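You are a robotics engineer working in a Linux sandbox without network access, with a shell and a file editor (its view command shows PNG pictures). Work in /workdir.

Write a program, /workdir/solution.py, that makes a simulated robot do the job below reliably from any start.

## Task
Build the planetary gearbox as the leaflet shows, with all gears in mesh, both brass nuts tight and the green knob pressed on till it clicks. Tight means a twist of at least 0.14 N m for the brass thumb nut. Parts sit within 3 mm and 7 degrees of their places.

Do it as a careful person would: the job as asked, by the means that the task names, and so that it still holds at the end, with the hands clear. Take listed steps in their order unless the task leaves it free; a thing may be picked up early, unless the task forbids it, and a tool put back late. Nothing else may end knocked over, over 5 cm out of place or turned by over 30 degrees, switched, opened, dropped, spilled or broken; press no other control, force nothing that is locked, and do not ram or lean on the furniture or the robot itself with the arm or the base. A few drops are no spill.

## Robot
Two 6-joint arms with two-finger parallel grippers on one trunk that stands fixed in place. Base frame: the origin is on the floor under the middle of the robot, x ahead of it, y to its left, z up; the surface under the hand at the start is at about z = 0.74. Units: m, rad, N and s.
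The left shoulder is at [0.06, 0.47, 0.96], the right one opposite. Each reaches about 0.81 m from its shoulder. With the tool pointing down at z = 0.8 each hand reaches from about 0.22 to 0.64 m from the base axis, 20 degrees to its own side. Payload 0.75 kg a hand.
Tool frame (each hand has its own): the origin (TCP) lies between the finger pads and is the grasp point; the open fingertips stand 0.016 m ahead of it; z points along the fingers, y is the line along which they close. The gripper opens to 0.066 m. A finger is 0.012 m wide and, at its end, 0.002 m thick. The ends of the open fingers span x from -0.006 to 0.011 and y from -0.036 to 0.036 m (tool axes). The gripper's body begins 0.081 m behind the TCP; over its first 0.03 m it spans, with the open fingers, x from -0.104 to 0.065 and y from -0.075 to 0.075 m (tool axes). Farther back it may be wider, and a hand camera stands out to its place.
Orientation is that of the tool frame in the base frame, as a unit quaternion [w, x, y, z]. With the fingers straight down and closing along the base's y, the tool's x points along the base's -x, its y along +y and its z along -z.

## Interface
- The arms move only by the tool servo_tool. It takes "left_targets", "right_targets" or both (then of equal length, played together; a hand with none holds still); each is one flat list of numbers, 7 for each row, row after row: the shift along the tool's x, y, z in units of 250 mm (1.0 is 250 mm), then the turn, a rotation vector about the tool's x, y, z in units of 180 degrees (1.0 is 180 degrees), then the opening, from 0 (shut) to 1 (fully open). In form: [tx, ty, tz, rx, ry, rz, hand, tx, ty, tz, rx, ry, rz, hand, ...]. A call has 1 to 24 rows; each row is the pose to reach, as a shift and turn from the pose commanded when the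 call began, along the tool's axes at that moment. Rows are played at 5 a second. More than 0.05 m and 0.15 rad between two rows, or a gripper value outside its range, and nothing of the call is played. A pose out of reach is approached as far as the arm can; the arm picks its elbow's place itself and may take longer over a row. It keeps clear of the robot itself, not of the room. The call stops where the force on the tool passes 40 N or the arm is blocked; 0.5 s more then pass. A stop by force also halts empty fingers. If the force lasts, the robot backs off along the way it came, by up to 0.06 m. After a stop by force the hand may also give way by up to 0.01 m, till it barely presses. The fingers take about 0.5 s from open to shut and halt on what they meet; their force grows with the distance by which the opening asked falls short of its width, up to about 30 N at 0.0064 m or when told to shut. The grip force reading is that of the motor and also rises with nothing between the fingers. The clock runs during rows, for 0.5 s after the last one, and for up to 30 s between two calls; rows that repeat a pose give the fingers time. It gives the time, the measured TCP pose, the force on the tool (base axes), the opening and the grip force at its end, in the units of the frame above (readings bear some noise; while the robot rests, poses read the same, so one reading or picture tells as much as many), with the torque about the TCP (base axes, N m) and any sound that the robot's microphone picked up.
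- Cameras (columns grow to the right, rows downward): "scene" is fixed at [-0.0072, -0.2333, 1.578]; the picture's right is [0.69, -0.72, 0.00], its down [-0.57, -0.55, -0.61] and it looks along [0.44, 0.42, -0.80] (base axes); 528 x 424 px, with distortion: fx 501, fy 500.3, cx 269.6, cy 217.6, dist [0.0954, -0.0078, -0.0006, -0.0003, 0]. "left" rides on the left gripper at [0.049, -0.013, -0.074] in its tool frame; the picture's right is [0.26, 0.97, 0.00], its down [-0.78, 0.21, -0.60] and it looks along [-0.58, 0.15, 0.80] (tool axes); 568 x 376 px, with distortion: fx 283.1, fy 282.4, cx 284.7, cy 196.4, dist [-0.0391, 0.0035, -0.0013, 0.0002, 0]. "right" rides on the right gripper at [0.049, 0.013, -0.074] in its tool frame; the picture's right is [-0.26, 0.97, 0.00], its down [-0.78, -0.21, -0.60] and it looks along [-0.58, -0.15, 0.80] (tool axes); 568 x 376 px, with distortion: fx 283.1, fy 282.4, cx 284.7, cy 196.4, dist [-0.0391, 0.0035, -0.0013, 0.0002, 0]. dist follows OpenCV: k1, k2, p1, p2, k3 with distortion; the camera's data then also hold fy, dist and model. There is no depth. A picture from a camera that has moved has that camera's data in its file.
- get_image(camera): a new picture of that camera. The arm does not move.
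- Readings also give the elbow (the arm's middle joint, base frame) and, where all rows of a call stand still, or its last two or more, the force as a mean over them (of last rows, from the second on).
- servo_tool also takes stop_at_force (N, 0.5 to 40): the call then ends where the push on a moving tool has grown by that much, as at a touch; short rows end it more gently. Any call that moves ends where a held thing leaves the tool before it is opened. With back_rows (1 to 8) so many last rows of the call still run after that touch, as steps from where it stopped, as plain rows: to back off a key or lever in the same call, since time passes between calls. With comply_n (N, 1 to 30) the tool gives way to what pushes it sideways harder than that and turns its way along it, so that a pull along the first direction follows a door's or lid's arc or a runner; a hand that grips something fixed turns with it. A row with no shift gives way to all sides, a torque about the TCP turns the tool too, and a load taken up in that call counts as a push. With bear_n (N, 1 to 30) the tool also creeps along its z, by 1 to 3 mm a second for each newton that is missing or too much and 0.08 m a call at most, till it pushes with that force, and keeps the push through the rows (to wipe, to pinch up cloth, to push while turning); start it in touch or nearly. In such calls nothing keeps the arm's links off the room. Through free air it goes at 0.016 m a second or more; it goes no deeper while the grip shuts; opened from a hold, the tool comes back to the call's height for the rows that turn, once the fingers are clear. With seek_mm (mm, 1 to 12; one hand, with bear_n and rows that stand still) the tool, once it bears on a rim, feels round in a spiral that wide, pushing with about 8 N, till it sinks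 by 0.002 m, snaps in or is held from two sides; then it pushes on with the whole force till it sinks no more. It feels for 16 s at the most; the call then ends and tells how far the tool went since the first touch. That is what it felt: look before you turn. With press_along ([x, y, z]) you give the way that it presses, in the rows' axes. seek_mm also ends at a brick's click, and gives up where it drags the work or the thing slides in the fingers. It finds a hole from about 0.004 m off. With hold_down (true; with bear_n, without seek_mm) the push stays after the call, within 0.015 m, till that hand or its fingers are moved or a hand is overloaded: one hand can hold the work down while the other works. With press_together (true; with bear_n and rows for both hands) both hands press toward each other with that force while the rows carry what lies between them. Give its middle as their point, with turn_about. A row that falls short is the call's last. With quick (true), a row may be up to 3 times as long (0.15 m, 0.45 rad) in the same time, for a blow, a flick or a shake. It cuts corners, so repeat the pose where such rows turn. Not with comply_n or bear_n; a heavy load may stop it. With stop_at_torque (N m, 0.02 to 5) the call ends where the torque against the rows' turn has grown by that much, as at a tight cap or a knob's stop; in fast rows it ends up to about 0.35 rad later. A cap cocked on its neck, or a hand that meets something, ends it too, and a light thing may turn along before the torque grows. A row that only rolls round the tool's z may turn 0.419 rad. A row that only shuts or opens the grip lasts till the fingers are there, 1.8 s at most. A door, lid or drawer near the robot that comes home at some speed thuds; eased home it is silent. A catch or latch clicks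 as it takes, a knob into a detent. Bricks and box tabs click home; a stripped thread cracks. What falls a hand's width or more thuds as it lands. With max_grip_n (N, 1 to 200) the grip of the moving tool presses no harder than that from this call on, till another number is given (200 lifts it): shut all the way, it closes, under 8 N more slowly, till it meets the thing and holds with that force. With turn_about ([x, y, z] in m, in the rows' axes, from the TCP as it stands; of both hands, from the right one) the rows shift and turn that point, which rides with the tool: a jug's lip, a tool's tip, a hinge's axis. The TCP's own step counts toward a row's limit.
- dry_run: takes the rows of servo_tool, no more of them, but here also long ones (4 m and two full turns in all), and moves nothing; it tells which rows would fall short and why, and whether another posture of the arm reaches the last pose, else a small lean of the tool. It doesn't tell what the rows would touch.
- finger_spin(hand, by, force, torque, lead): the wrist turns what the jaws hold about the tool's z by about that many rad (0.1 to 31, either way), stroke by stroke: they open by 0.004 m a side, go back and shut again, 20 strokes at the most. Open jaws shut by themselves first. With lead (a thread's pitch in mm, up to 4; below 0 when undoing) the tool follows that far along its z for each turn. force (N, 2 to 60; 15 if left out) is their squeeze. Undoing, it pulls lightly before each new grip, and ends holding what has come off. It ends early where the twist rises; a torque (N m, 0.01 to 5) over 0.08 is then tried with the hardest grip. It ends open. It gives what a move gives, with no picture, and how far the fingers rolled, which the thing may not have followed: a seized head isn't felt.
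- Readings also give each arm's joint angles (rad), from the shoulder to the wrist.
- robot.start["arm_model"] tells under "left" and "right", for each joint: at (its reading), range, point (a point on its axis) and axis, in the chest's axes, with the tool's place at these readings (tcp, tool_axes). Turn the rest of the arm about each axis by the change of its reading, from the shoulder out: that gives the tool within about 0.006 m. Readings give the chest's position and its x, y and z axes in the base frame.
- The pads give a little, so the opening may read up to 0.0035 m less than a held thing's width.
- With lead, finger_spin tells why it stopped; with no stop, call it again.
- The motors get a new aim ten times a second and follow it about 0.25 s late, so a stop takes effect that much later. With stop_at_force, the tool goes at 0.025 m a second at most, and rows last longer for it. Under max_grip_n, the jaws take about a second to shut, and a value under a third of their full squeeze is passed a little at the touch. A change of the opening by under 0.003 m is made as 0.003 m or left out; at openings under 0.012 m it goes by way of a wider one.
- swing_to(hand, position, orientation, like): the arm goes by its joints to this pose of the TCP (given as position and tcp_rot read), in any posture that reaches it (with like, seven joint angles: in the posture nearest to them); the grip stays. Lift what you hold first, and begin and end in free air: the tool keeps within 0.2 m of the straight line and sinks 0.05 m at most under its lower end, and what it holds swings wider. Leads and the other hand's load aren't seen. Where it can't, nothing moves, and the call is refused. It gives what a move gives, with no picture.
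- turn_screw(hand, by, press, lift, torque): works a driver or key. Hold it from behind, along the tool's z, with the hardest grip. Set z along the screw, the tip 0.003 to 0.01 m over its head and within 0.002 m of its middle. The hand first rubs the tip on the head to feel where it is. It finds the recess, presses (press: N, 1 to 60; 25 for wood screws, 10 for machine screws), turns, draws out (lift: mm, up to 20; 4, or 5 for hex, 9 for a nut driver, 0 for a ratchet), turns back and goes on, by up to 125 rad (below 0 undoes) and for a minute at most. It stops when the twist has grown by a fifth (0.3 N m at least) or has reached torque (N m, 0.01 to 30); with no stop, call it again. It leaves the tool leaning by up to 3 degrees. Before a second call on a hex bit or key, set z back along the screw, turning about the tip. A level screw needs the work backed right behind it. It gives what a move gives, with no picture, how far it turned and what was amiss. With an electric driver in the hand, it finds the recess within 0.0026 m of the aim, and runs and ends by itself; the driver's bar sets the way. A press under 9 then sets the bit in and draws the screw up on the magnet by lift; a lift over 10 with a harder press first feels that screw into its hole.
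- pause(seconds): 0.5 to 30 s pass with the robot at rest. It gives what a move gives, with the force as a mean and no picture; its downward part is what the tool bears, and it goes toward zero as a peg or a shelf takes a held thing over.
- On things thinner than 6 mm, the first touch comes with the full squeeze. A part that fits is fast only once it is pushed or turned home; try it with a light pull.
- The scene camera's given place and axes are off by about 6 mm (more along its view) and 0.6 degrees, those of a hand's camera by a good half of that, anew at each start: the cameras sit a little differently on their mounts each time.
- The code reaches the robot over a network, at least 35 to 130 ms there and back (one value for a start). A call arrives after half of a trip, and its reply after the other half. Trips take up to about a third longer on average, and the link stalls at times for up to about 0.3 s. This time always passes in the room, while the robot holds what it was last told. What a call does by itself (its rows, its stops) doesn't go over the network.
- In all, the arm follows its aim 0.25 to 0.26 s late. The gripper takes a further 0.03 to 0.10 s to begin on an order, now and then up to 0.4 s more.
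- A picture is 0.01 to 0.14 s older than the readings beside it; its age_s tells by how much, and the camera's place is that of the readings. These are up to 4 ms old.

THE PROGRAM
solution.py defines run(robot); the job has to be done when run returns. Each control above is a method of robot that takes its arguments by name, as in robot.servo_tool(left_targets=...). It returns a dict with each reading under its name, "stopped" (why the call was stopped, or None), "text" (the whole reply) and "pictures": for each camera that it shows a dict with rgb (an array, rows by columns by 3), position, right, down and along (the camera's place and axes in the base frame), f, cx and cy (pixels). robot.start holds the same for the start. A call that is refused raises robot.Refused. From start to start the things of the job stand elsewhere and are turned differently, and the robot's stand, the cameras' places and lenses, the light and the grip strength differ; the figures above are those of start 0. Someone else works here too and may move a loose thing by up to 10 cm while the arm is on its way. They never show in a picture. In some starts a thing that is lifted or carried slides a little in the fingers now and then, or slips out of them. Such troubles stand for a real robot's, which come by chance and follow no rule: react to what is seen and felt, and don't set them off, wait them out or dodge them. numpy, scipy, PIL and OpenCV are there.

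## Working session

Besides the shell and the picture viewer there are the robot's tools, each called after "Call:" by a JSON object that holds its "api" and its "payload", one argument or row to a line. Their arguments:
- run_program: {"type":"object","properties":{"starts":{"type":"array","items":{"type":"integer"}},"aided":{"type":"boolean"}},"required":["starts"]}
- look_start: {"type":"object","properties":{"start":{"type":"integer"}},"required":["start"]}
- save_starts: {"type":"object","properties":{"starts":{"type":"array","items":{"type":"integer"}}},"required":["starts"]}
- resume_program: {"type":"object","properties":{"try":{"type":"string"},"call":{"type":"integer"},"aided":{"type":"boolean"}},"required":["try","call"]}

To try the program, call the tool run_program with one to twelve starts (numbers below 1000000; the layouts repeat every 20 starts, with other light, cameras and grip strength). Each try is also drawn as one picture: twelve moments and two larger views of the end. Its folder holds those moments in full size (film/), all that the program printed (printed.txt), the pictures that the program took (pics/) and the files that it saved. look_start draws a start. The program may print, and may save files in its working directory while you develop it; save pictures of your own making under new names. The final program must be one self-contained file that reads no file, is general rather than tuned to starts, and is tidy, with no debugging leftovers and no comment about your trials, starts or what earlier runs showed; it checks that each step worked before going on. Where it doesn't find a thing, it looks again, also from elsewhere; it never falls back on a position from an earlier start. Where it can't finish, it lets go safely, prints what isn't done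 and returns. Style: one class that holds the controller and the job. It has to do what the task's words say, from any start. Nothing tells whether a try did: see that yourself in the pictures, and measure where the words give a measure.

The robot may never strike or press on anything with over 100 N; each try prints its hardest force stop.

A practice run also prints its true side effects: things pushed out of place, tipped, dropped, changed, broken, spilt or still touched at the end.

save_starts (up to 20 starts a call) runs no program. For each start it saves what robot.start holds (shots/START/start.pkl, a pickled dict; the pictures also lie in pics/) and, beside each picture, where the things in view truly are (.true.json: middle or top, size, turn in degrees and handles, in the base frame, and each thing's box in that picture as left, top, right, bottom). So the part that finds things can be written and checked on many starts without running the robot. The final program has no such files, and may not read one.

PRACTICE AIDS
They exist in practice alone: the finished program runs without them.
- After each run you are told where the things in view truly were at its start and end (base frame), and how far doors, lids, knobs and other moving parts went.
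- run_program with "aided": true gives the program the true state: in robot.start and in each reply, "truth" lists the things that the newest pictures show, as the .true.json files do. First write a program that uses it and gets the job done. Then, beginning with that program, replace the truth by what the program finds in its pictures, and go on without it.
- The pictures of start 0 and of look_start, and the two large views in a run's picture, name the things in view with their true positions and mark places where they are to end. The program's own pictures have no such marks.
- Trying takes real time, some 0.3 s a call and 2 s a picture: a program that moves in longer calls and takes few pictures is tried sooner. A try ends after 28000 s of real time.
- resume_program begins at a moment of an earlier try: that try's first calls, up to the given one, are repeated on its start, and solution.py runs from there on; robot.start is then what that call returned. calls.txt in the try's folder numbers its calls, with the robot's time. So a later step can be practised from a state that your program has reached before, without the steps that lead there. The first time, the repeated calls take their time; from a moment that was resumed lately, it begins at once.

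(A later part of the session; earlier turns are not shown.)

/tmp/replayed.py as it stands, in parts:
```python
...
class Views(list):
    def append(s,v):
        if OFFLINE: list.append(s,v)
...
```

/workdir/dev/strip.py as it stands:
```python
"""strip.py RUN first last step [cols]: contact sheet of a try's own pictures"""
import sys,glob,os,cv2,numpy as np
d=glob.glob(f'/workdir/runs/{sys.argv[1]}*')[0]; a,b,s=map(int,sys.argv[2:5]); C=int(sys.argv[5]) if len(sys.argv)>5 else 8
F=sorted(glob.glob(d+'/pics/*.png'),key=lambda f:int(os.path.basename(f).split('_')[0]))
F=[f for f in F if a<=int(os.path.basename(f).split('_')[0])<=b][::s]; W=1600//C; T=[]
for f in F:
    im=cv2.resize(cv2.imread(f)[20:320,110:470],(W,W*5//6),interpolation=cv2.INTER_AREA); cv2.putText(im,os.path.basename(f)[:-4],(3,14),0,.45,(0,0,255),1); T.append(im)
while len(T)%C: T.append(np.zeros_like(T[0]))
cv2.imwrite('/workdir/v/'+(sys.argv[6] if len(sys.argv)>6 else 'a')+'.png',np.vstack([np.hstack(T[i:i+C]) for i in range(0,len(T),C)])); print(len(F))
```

View /workdir/v/bores.png

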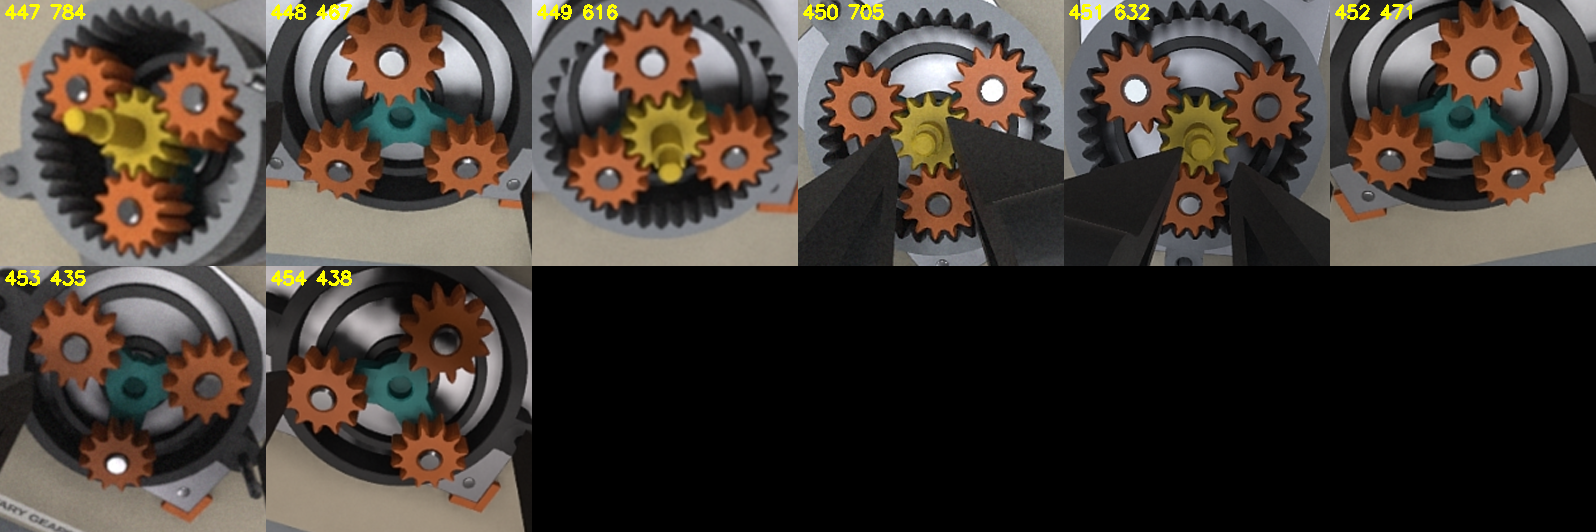

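View /workdir/v/ends.png

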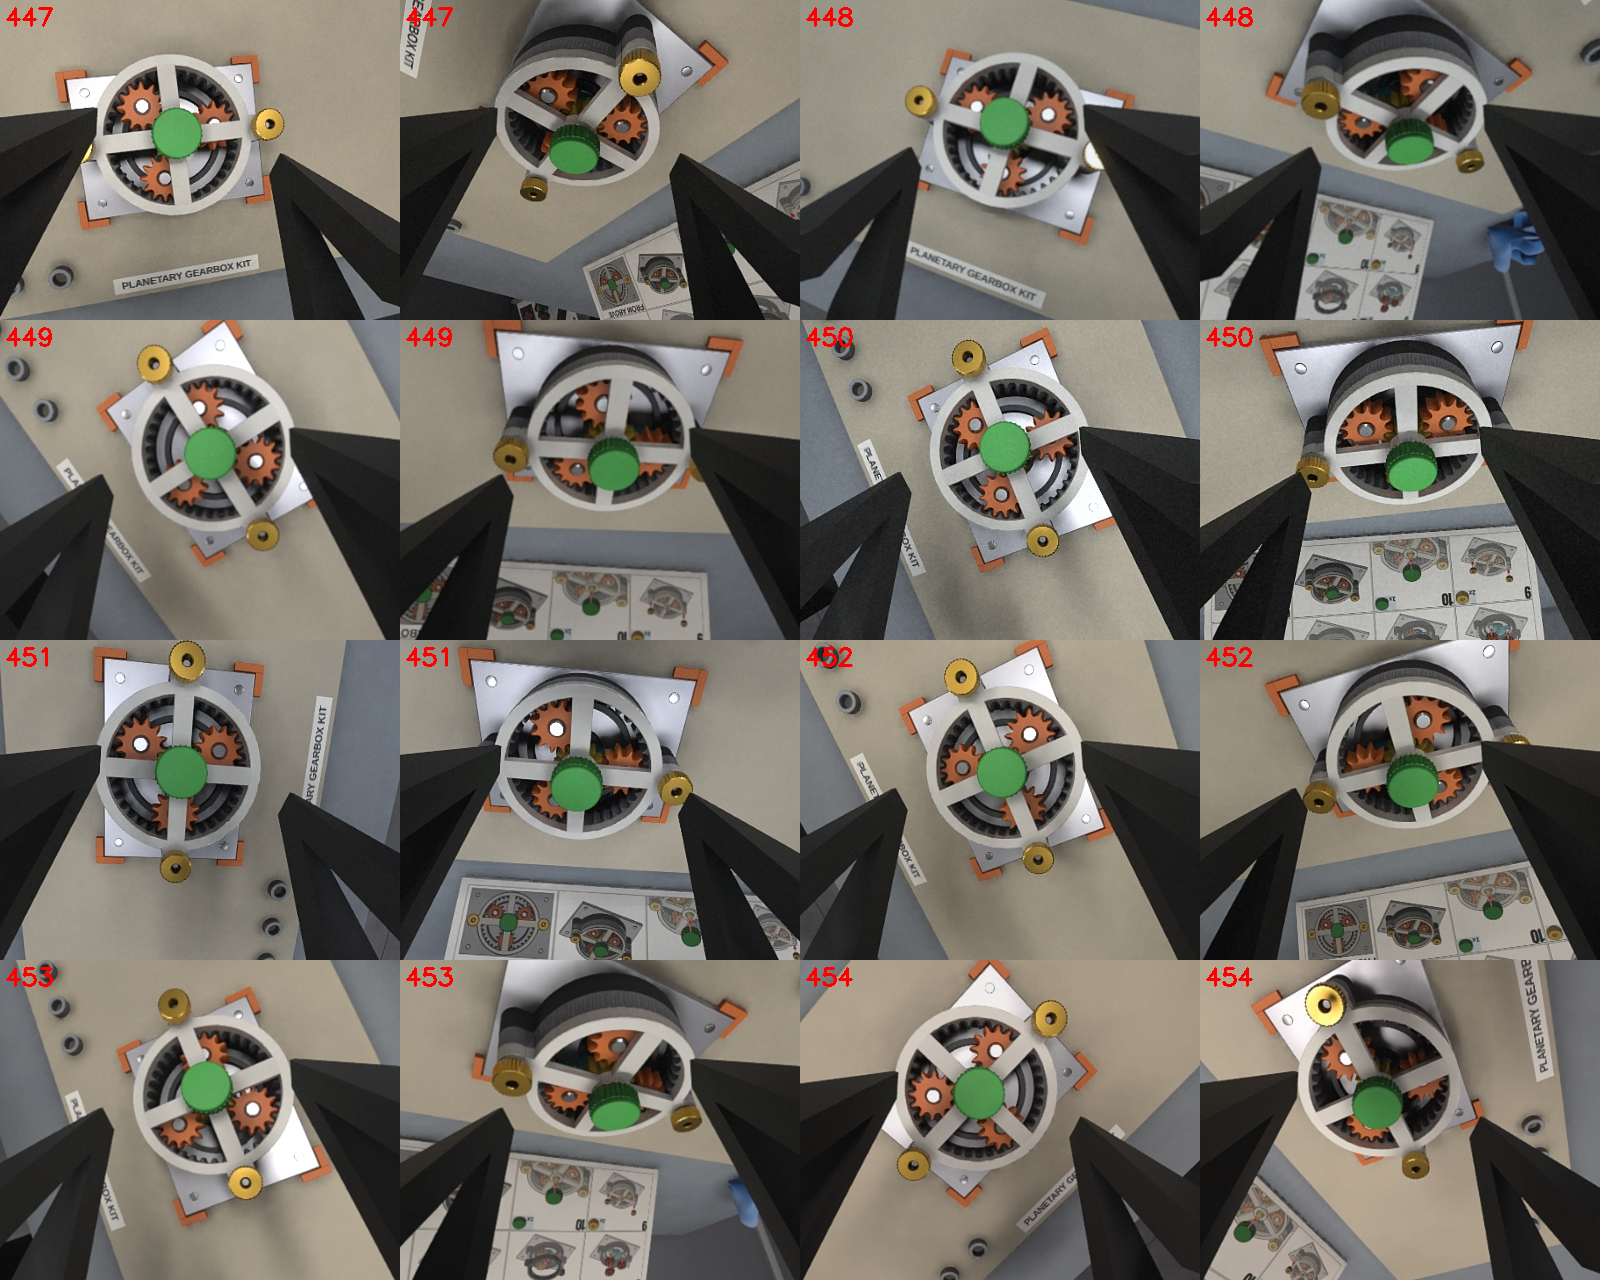

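View /workdir/v/bearing.png

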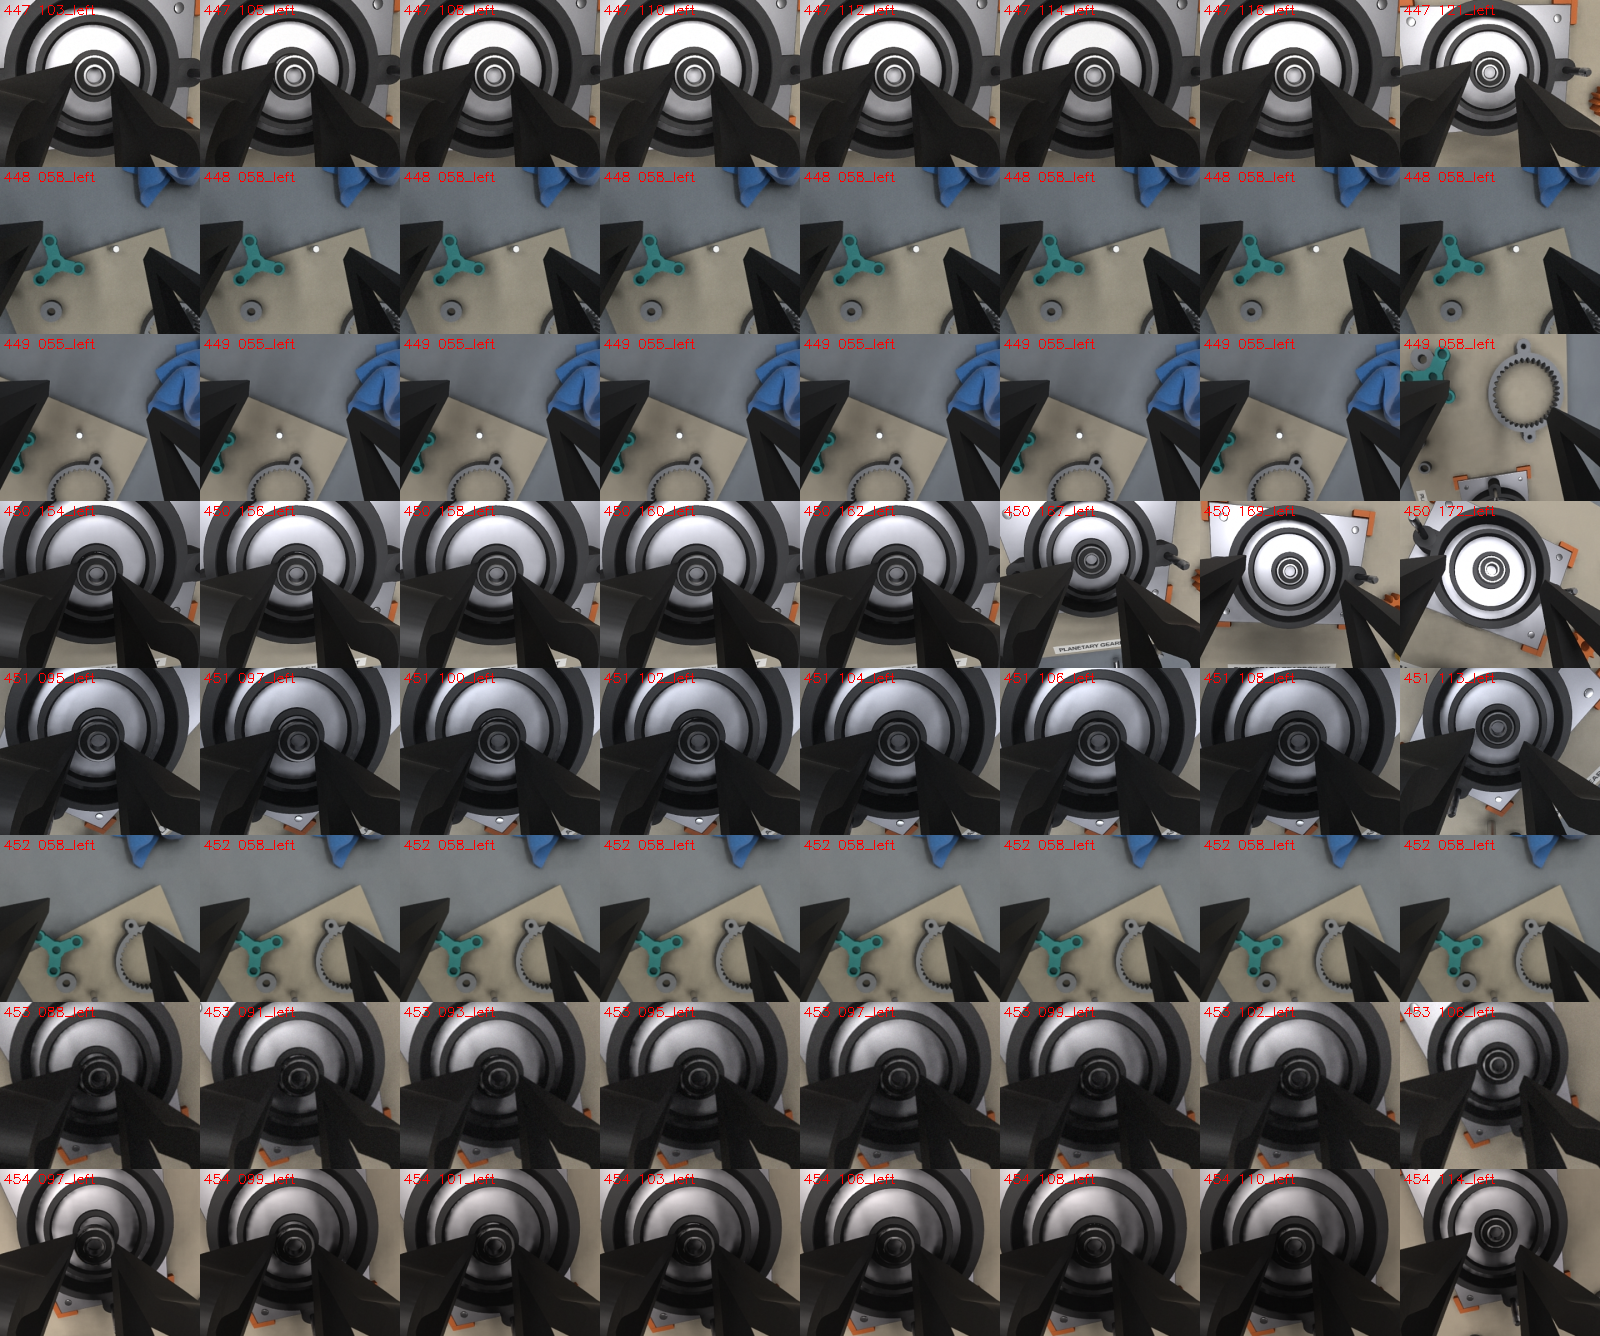

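```bash
cd /workdir && python - <<'E'
import glob,os,cv2,numpy as np
num=lambda f:int(os.path.basename(f).split('_')[0])
rows=[]
for r in ('055_start448','055_start449','055_start452','054_start427','054_start435','050_start212','051_start403','050_start209'):
    F=sorted(glob.glob(f'runs/{r}/pics/*_left.png')+glob.glob(f'runs/{r}/pics/*_right.png'),key=num); F=[f for f in F if num(f)>60]
    run=0
    for k,f in enumerate(F):
        h=cv2.cvtColor(cv2.imread(f),cv2.COLOR_BGR2HSV)[60:240,200:370]
        run=run+1 if ((h[...,0]>75)&(h[...,0]<98)&(h[...,1]>90)&(h[...,2]>40)).sum()>1200 else 0
        if run==8: break
    T=[]
    for f in F[max(k-13,0):][:8]:
        im=cv2.resize(cv2.imread(f)[20:320,110:470],(200,167),interpolation=cv2.INTER_AREA); cv2.putText(im,r[-3:]+' '+os.path.basename(f)[:-4],(3,14),0,.45,(0,0,255),1); T.append(im)
    rows.append(np.hstack(T))
cv2.imwrite('v/bearing.png',np.vstack(rows))
E
python dev/strip.py 055_start448 1130 1419 2 10 k448; python dev/strip.py 055_start453 630 900 2 10 n453; python dev/strip.py 055_start449 590 700 1 10 c449; python dev/strip.py 055_start454 1020 1144 1 10 k454; python -c "
import cv2,numpy as np
cv2.imwrite('v/r1.png',np.vstack([cv2.imread(f'v/{n}.png') for n in ('k448','c449')])); cv2.imwrite('v/r2.png',np.vstack([cv2.imread(f'v/{n}.png') for n in ('n453','k454')]))"
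```

```text
32
28
43
15
```

View /workdir/v/bearing.png

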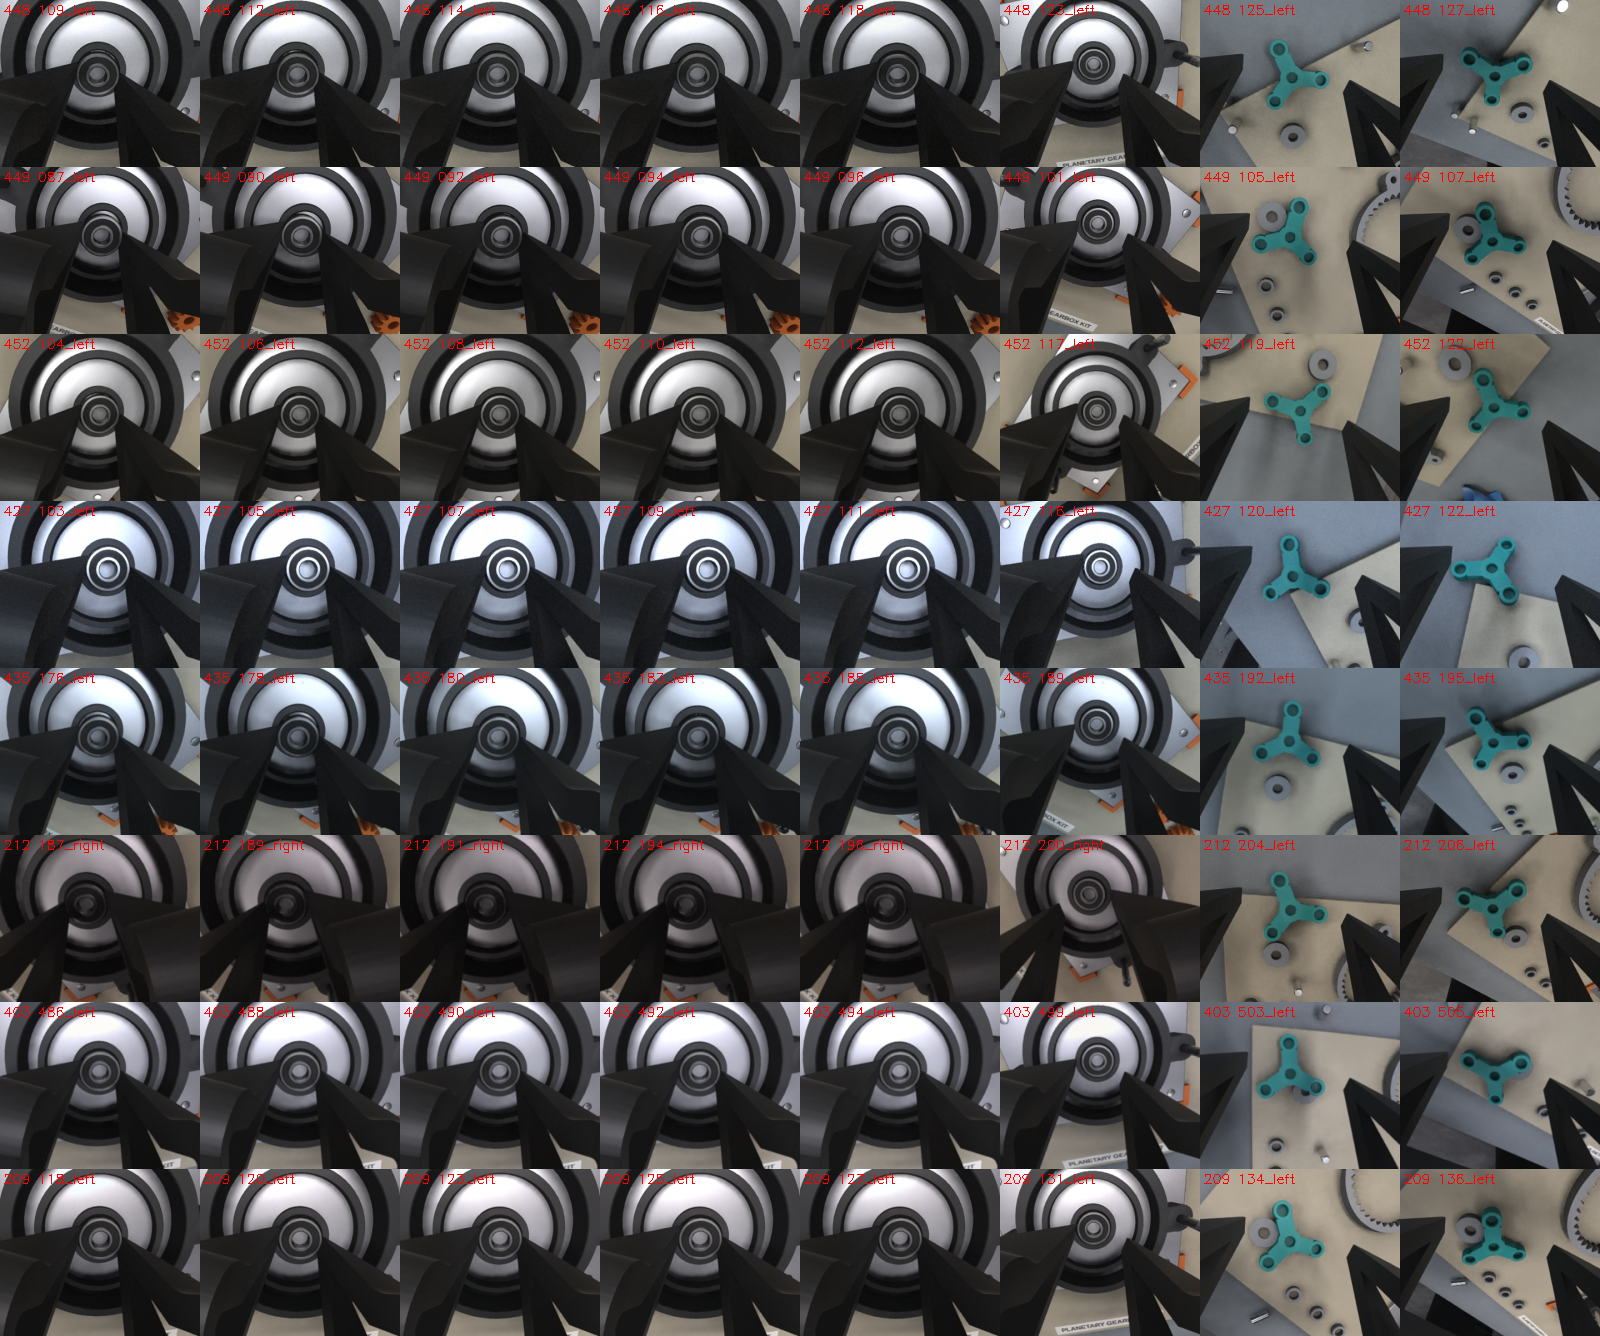

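View /workdir/v/r1.png

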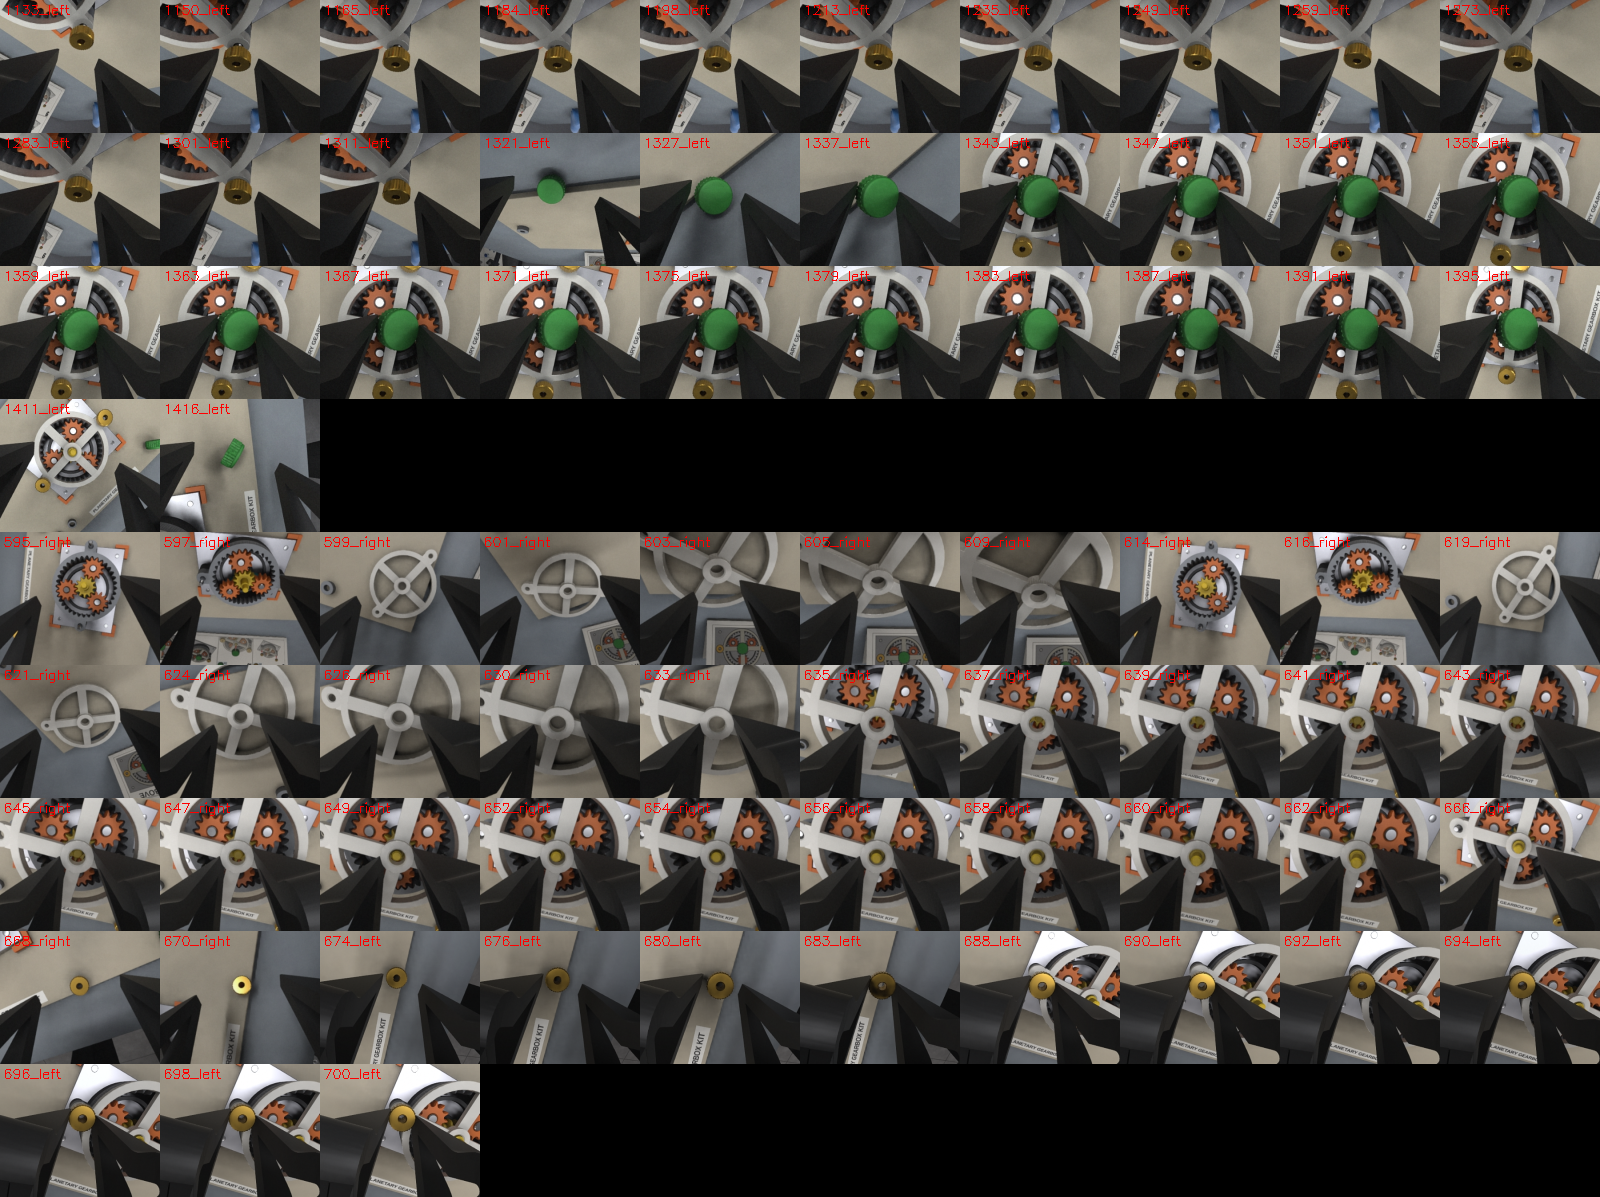

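View /workdir/v/r2.png

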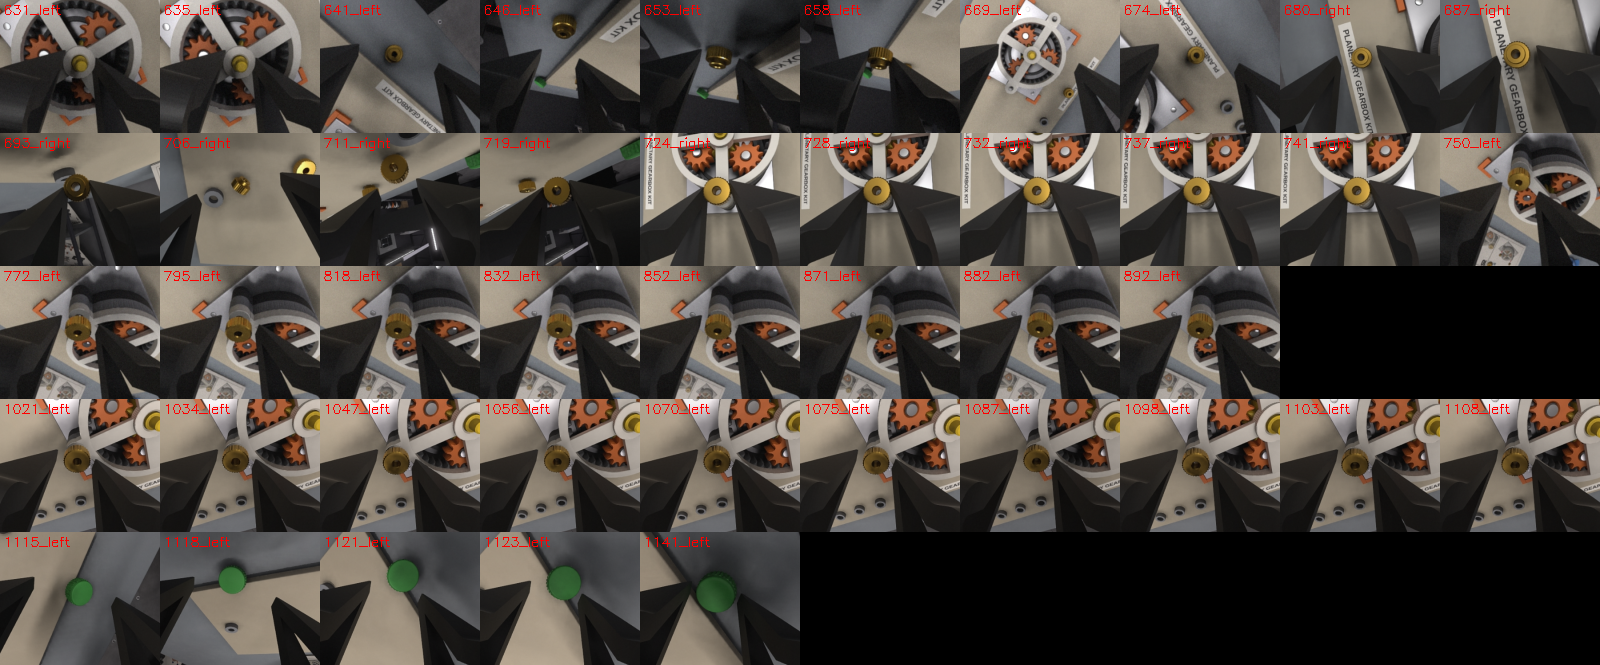

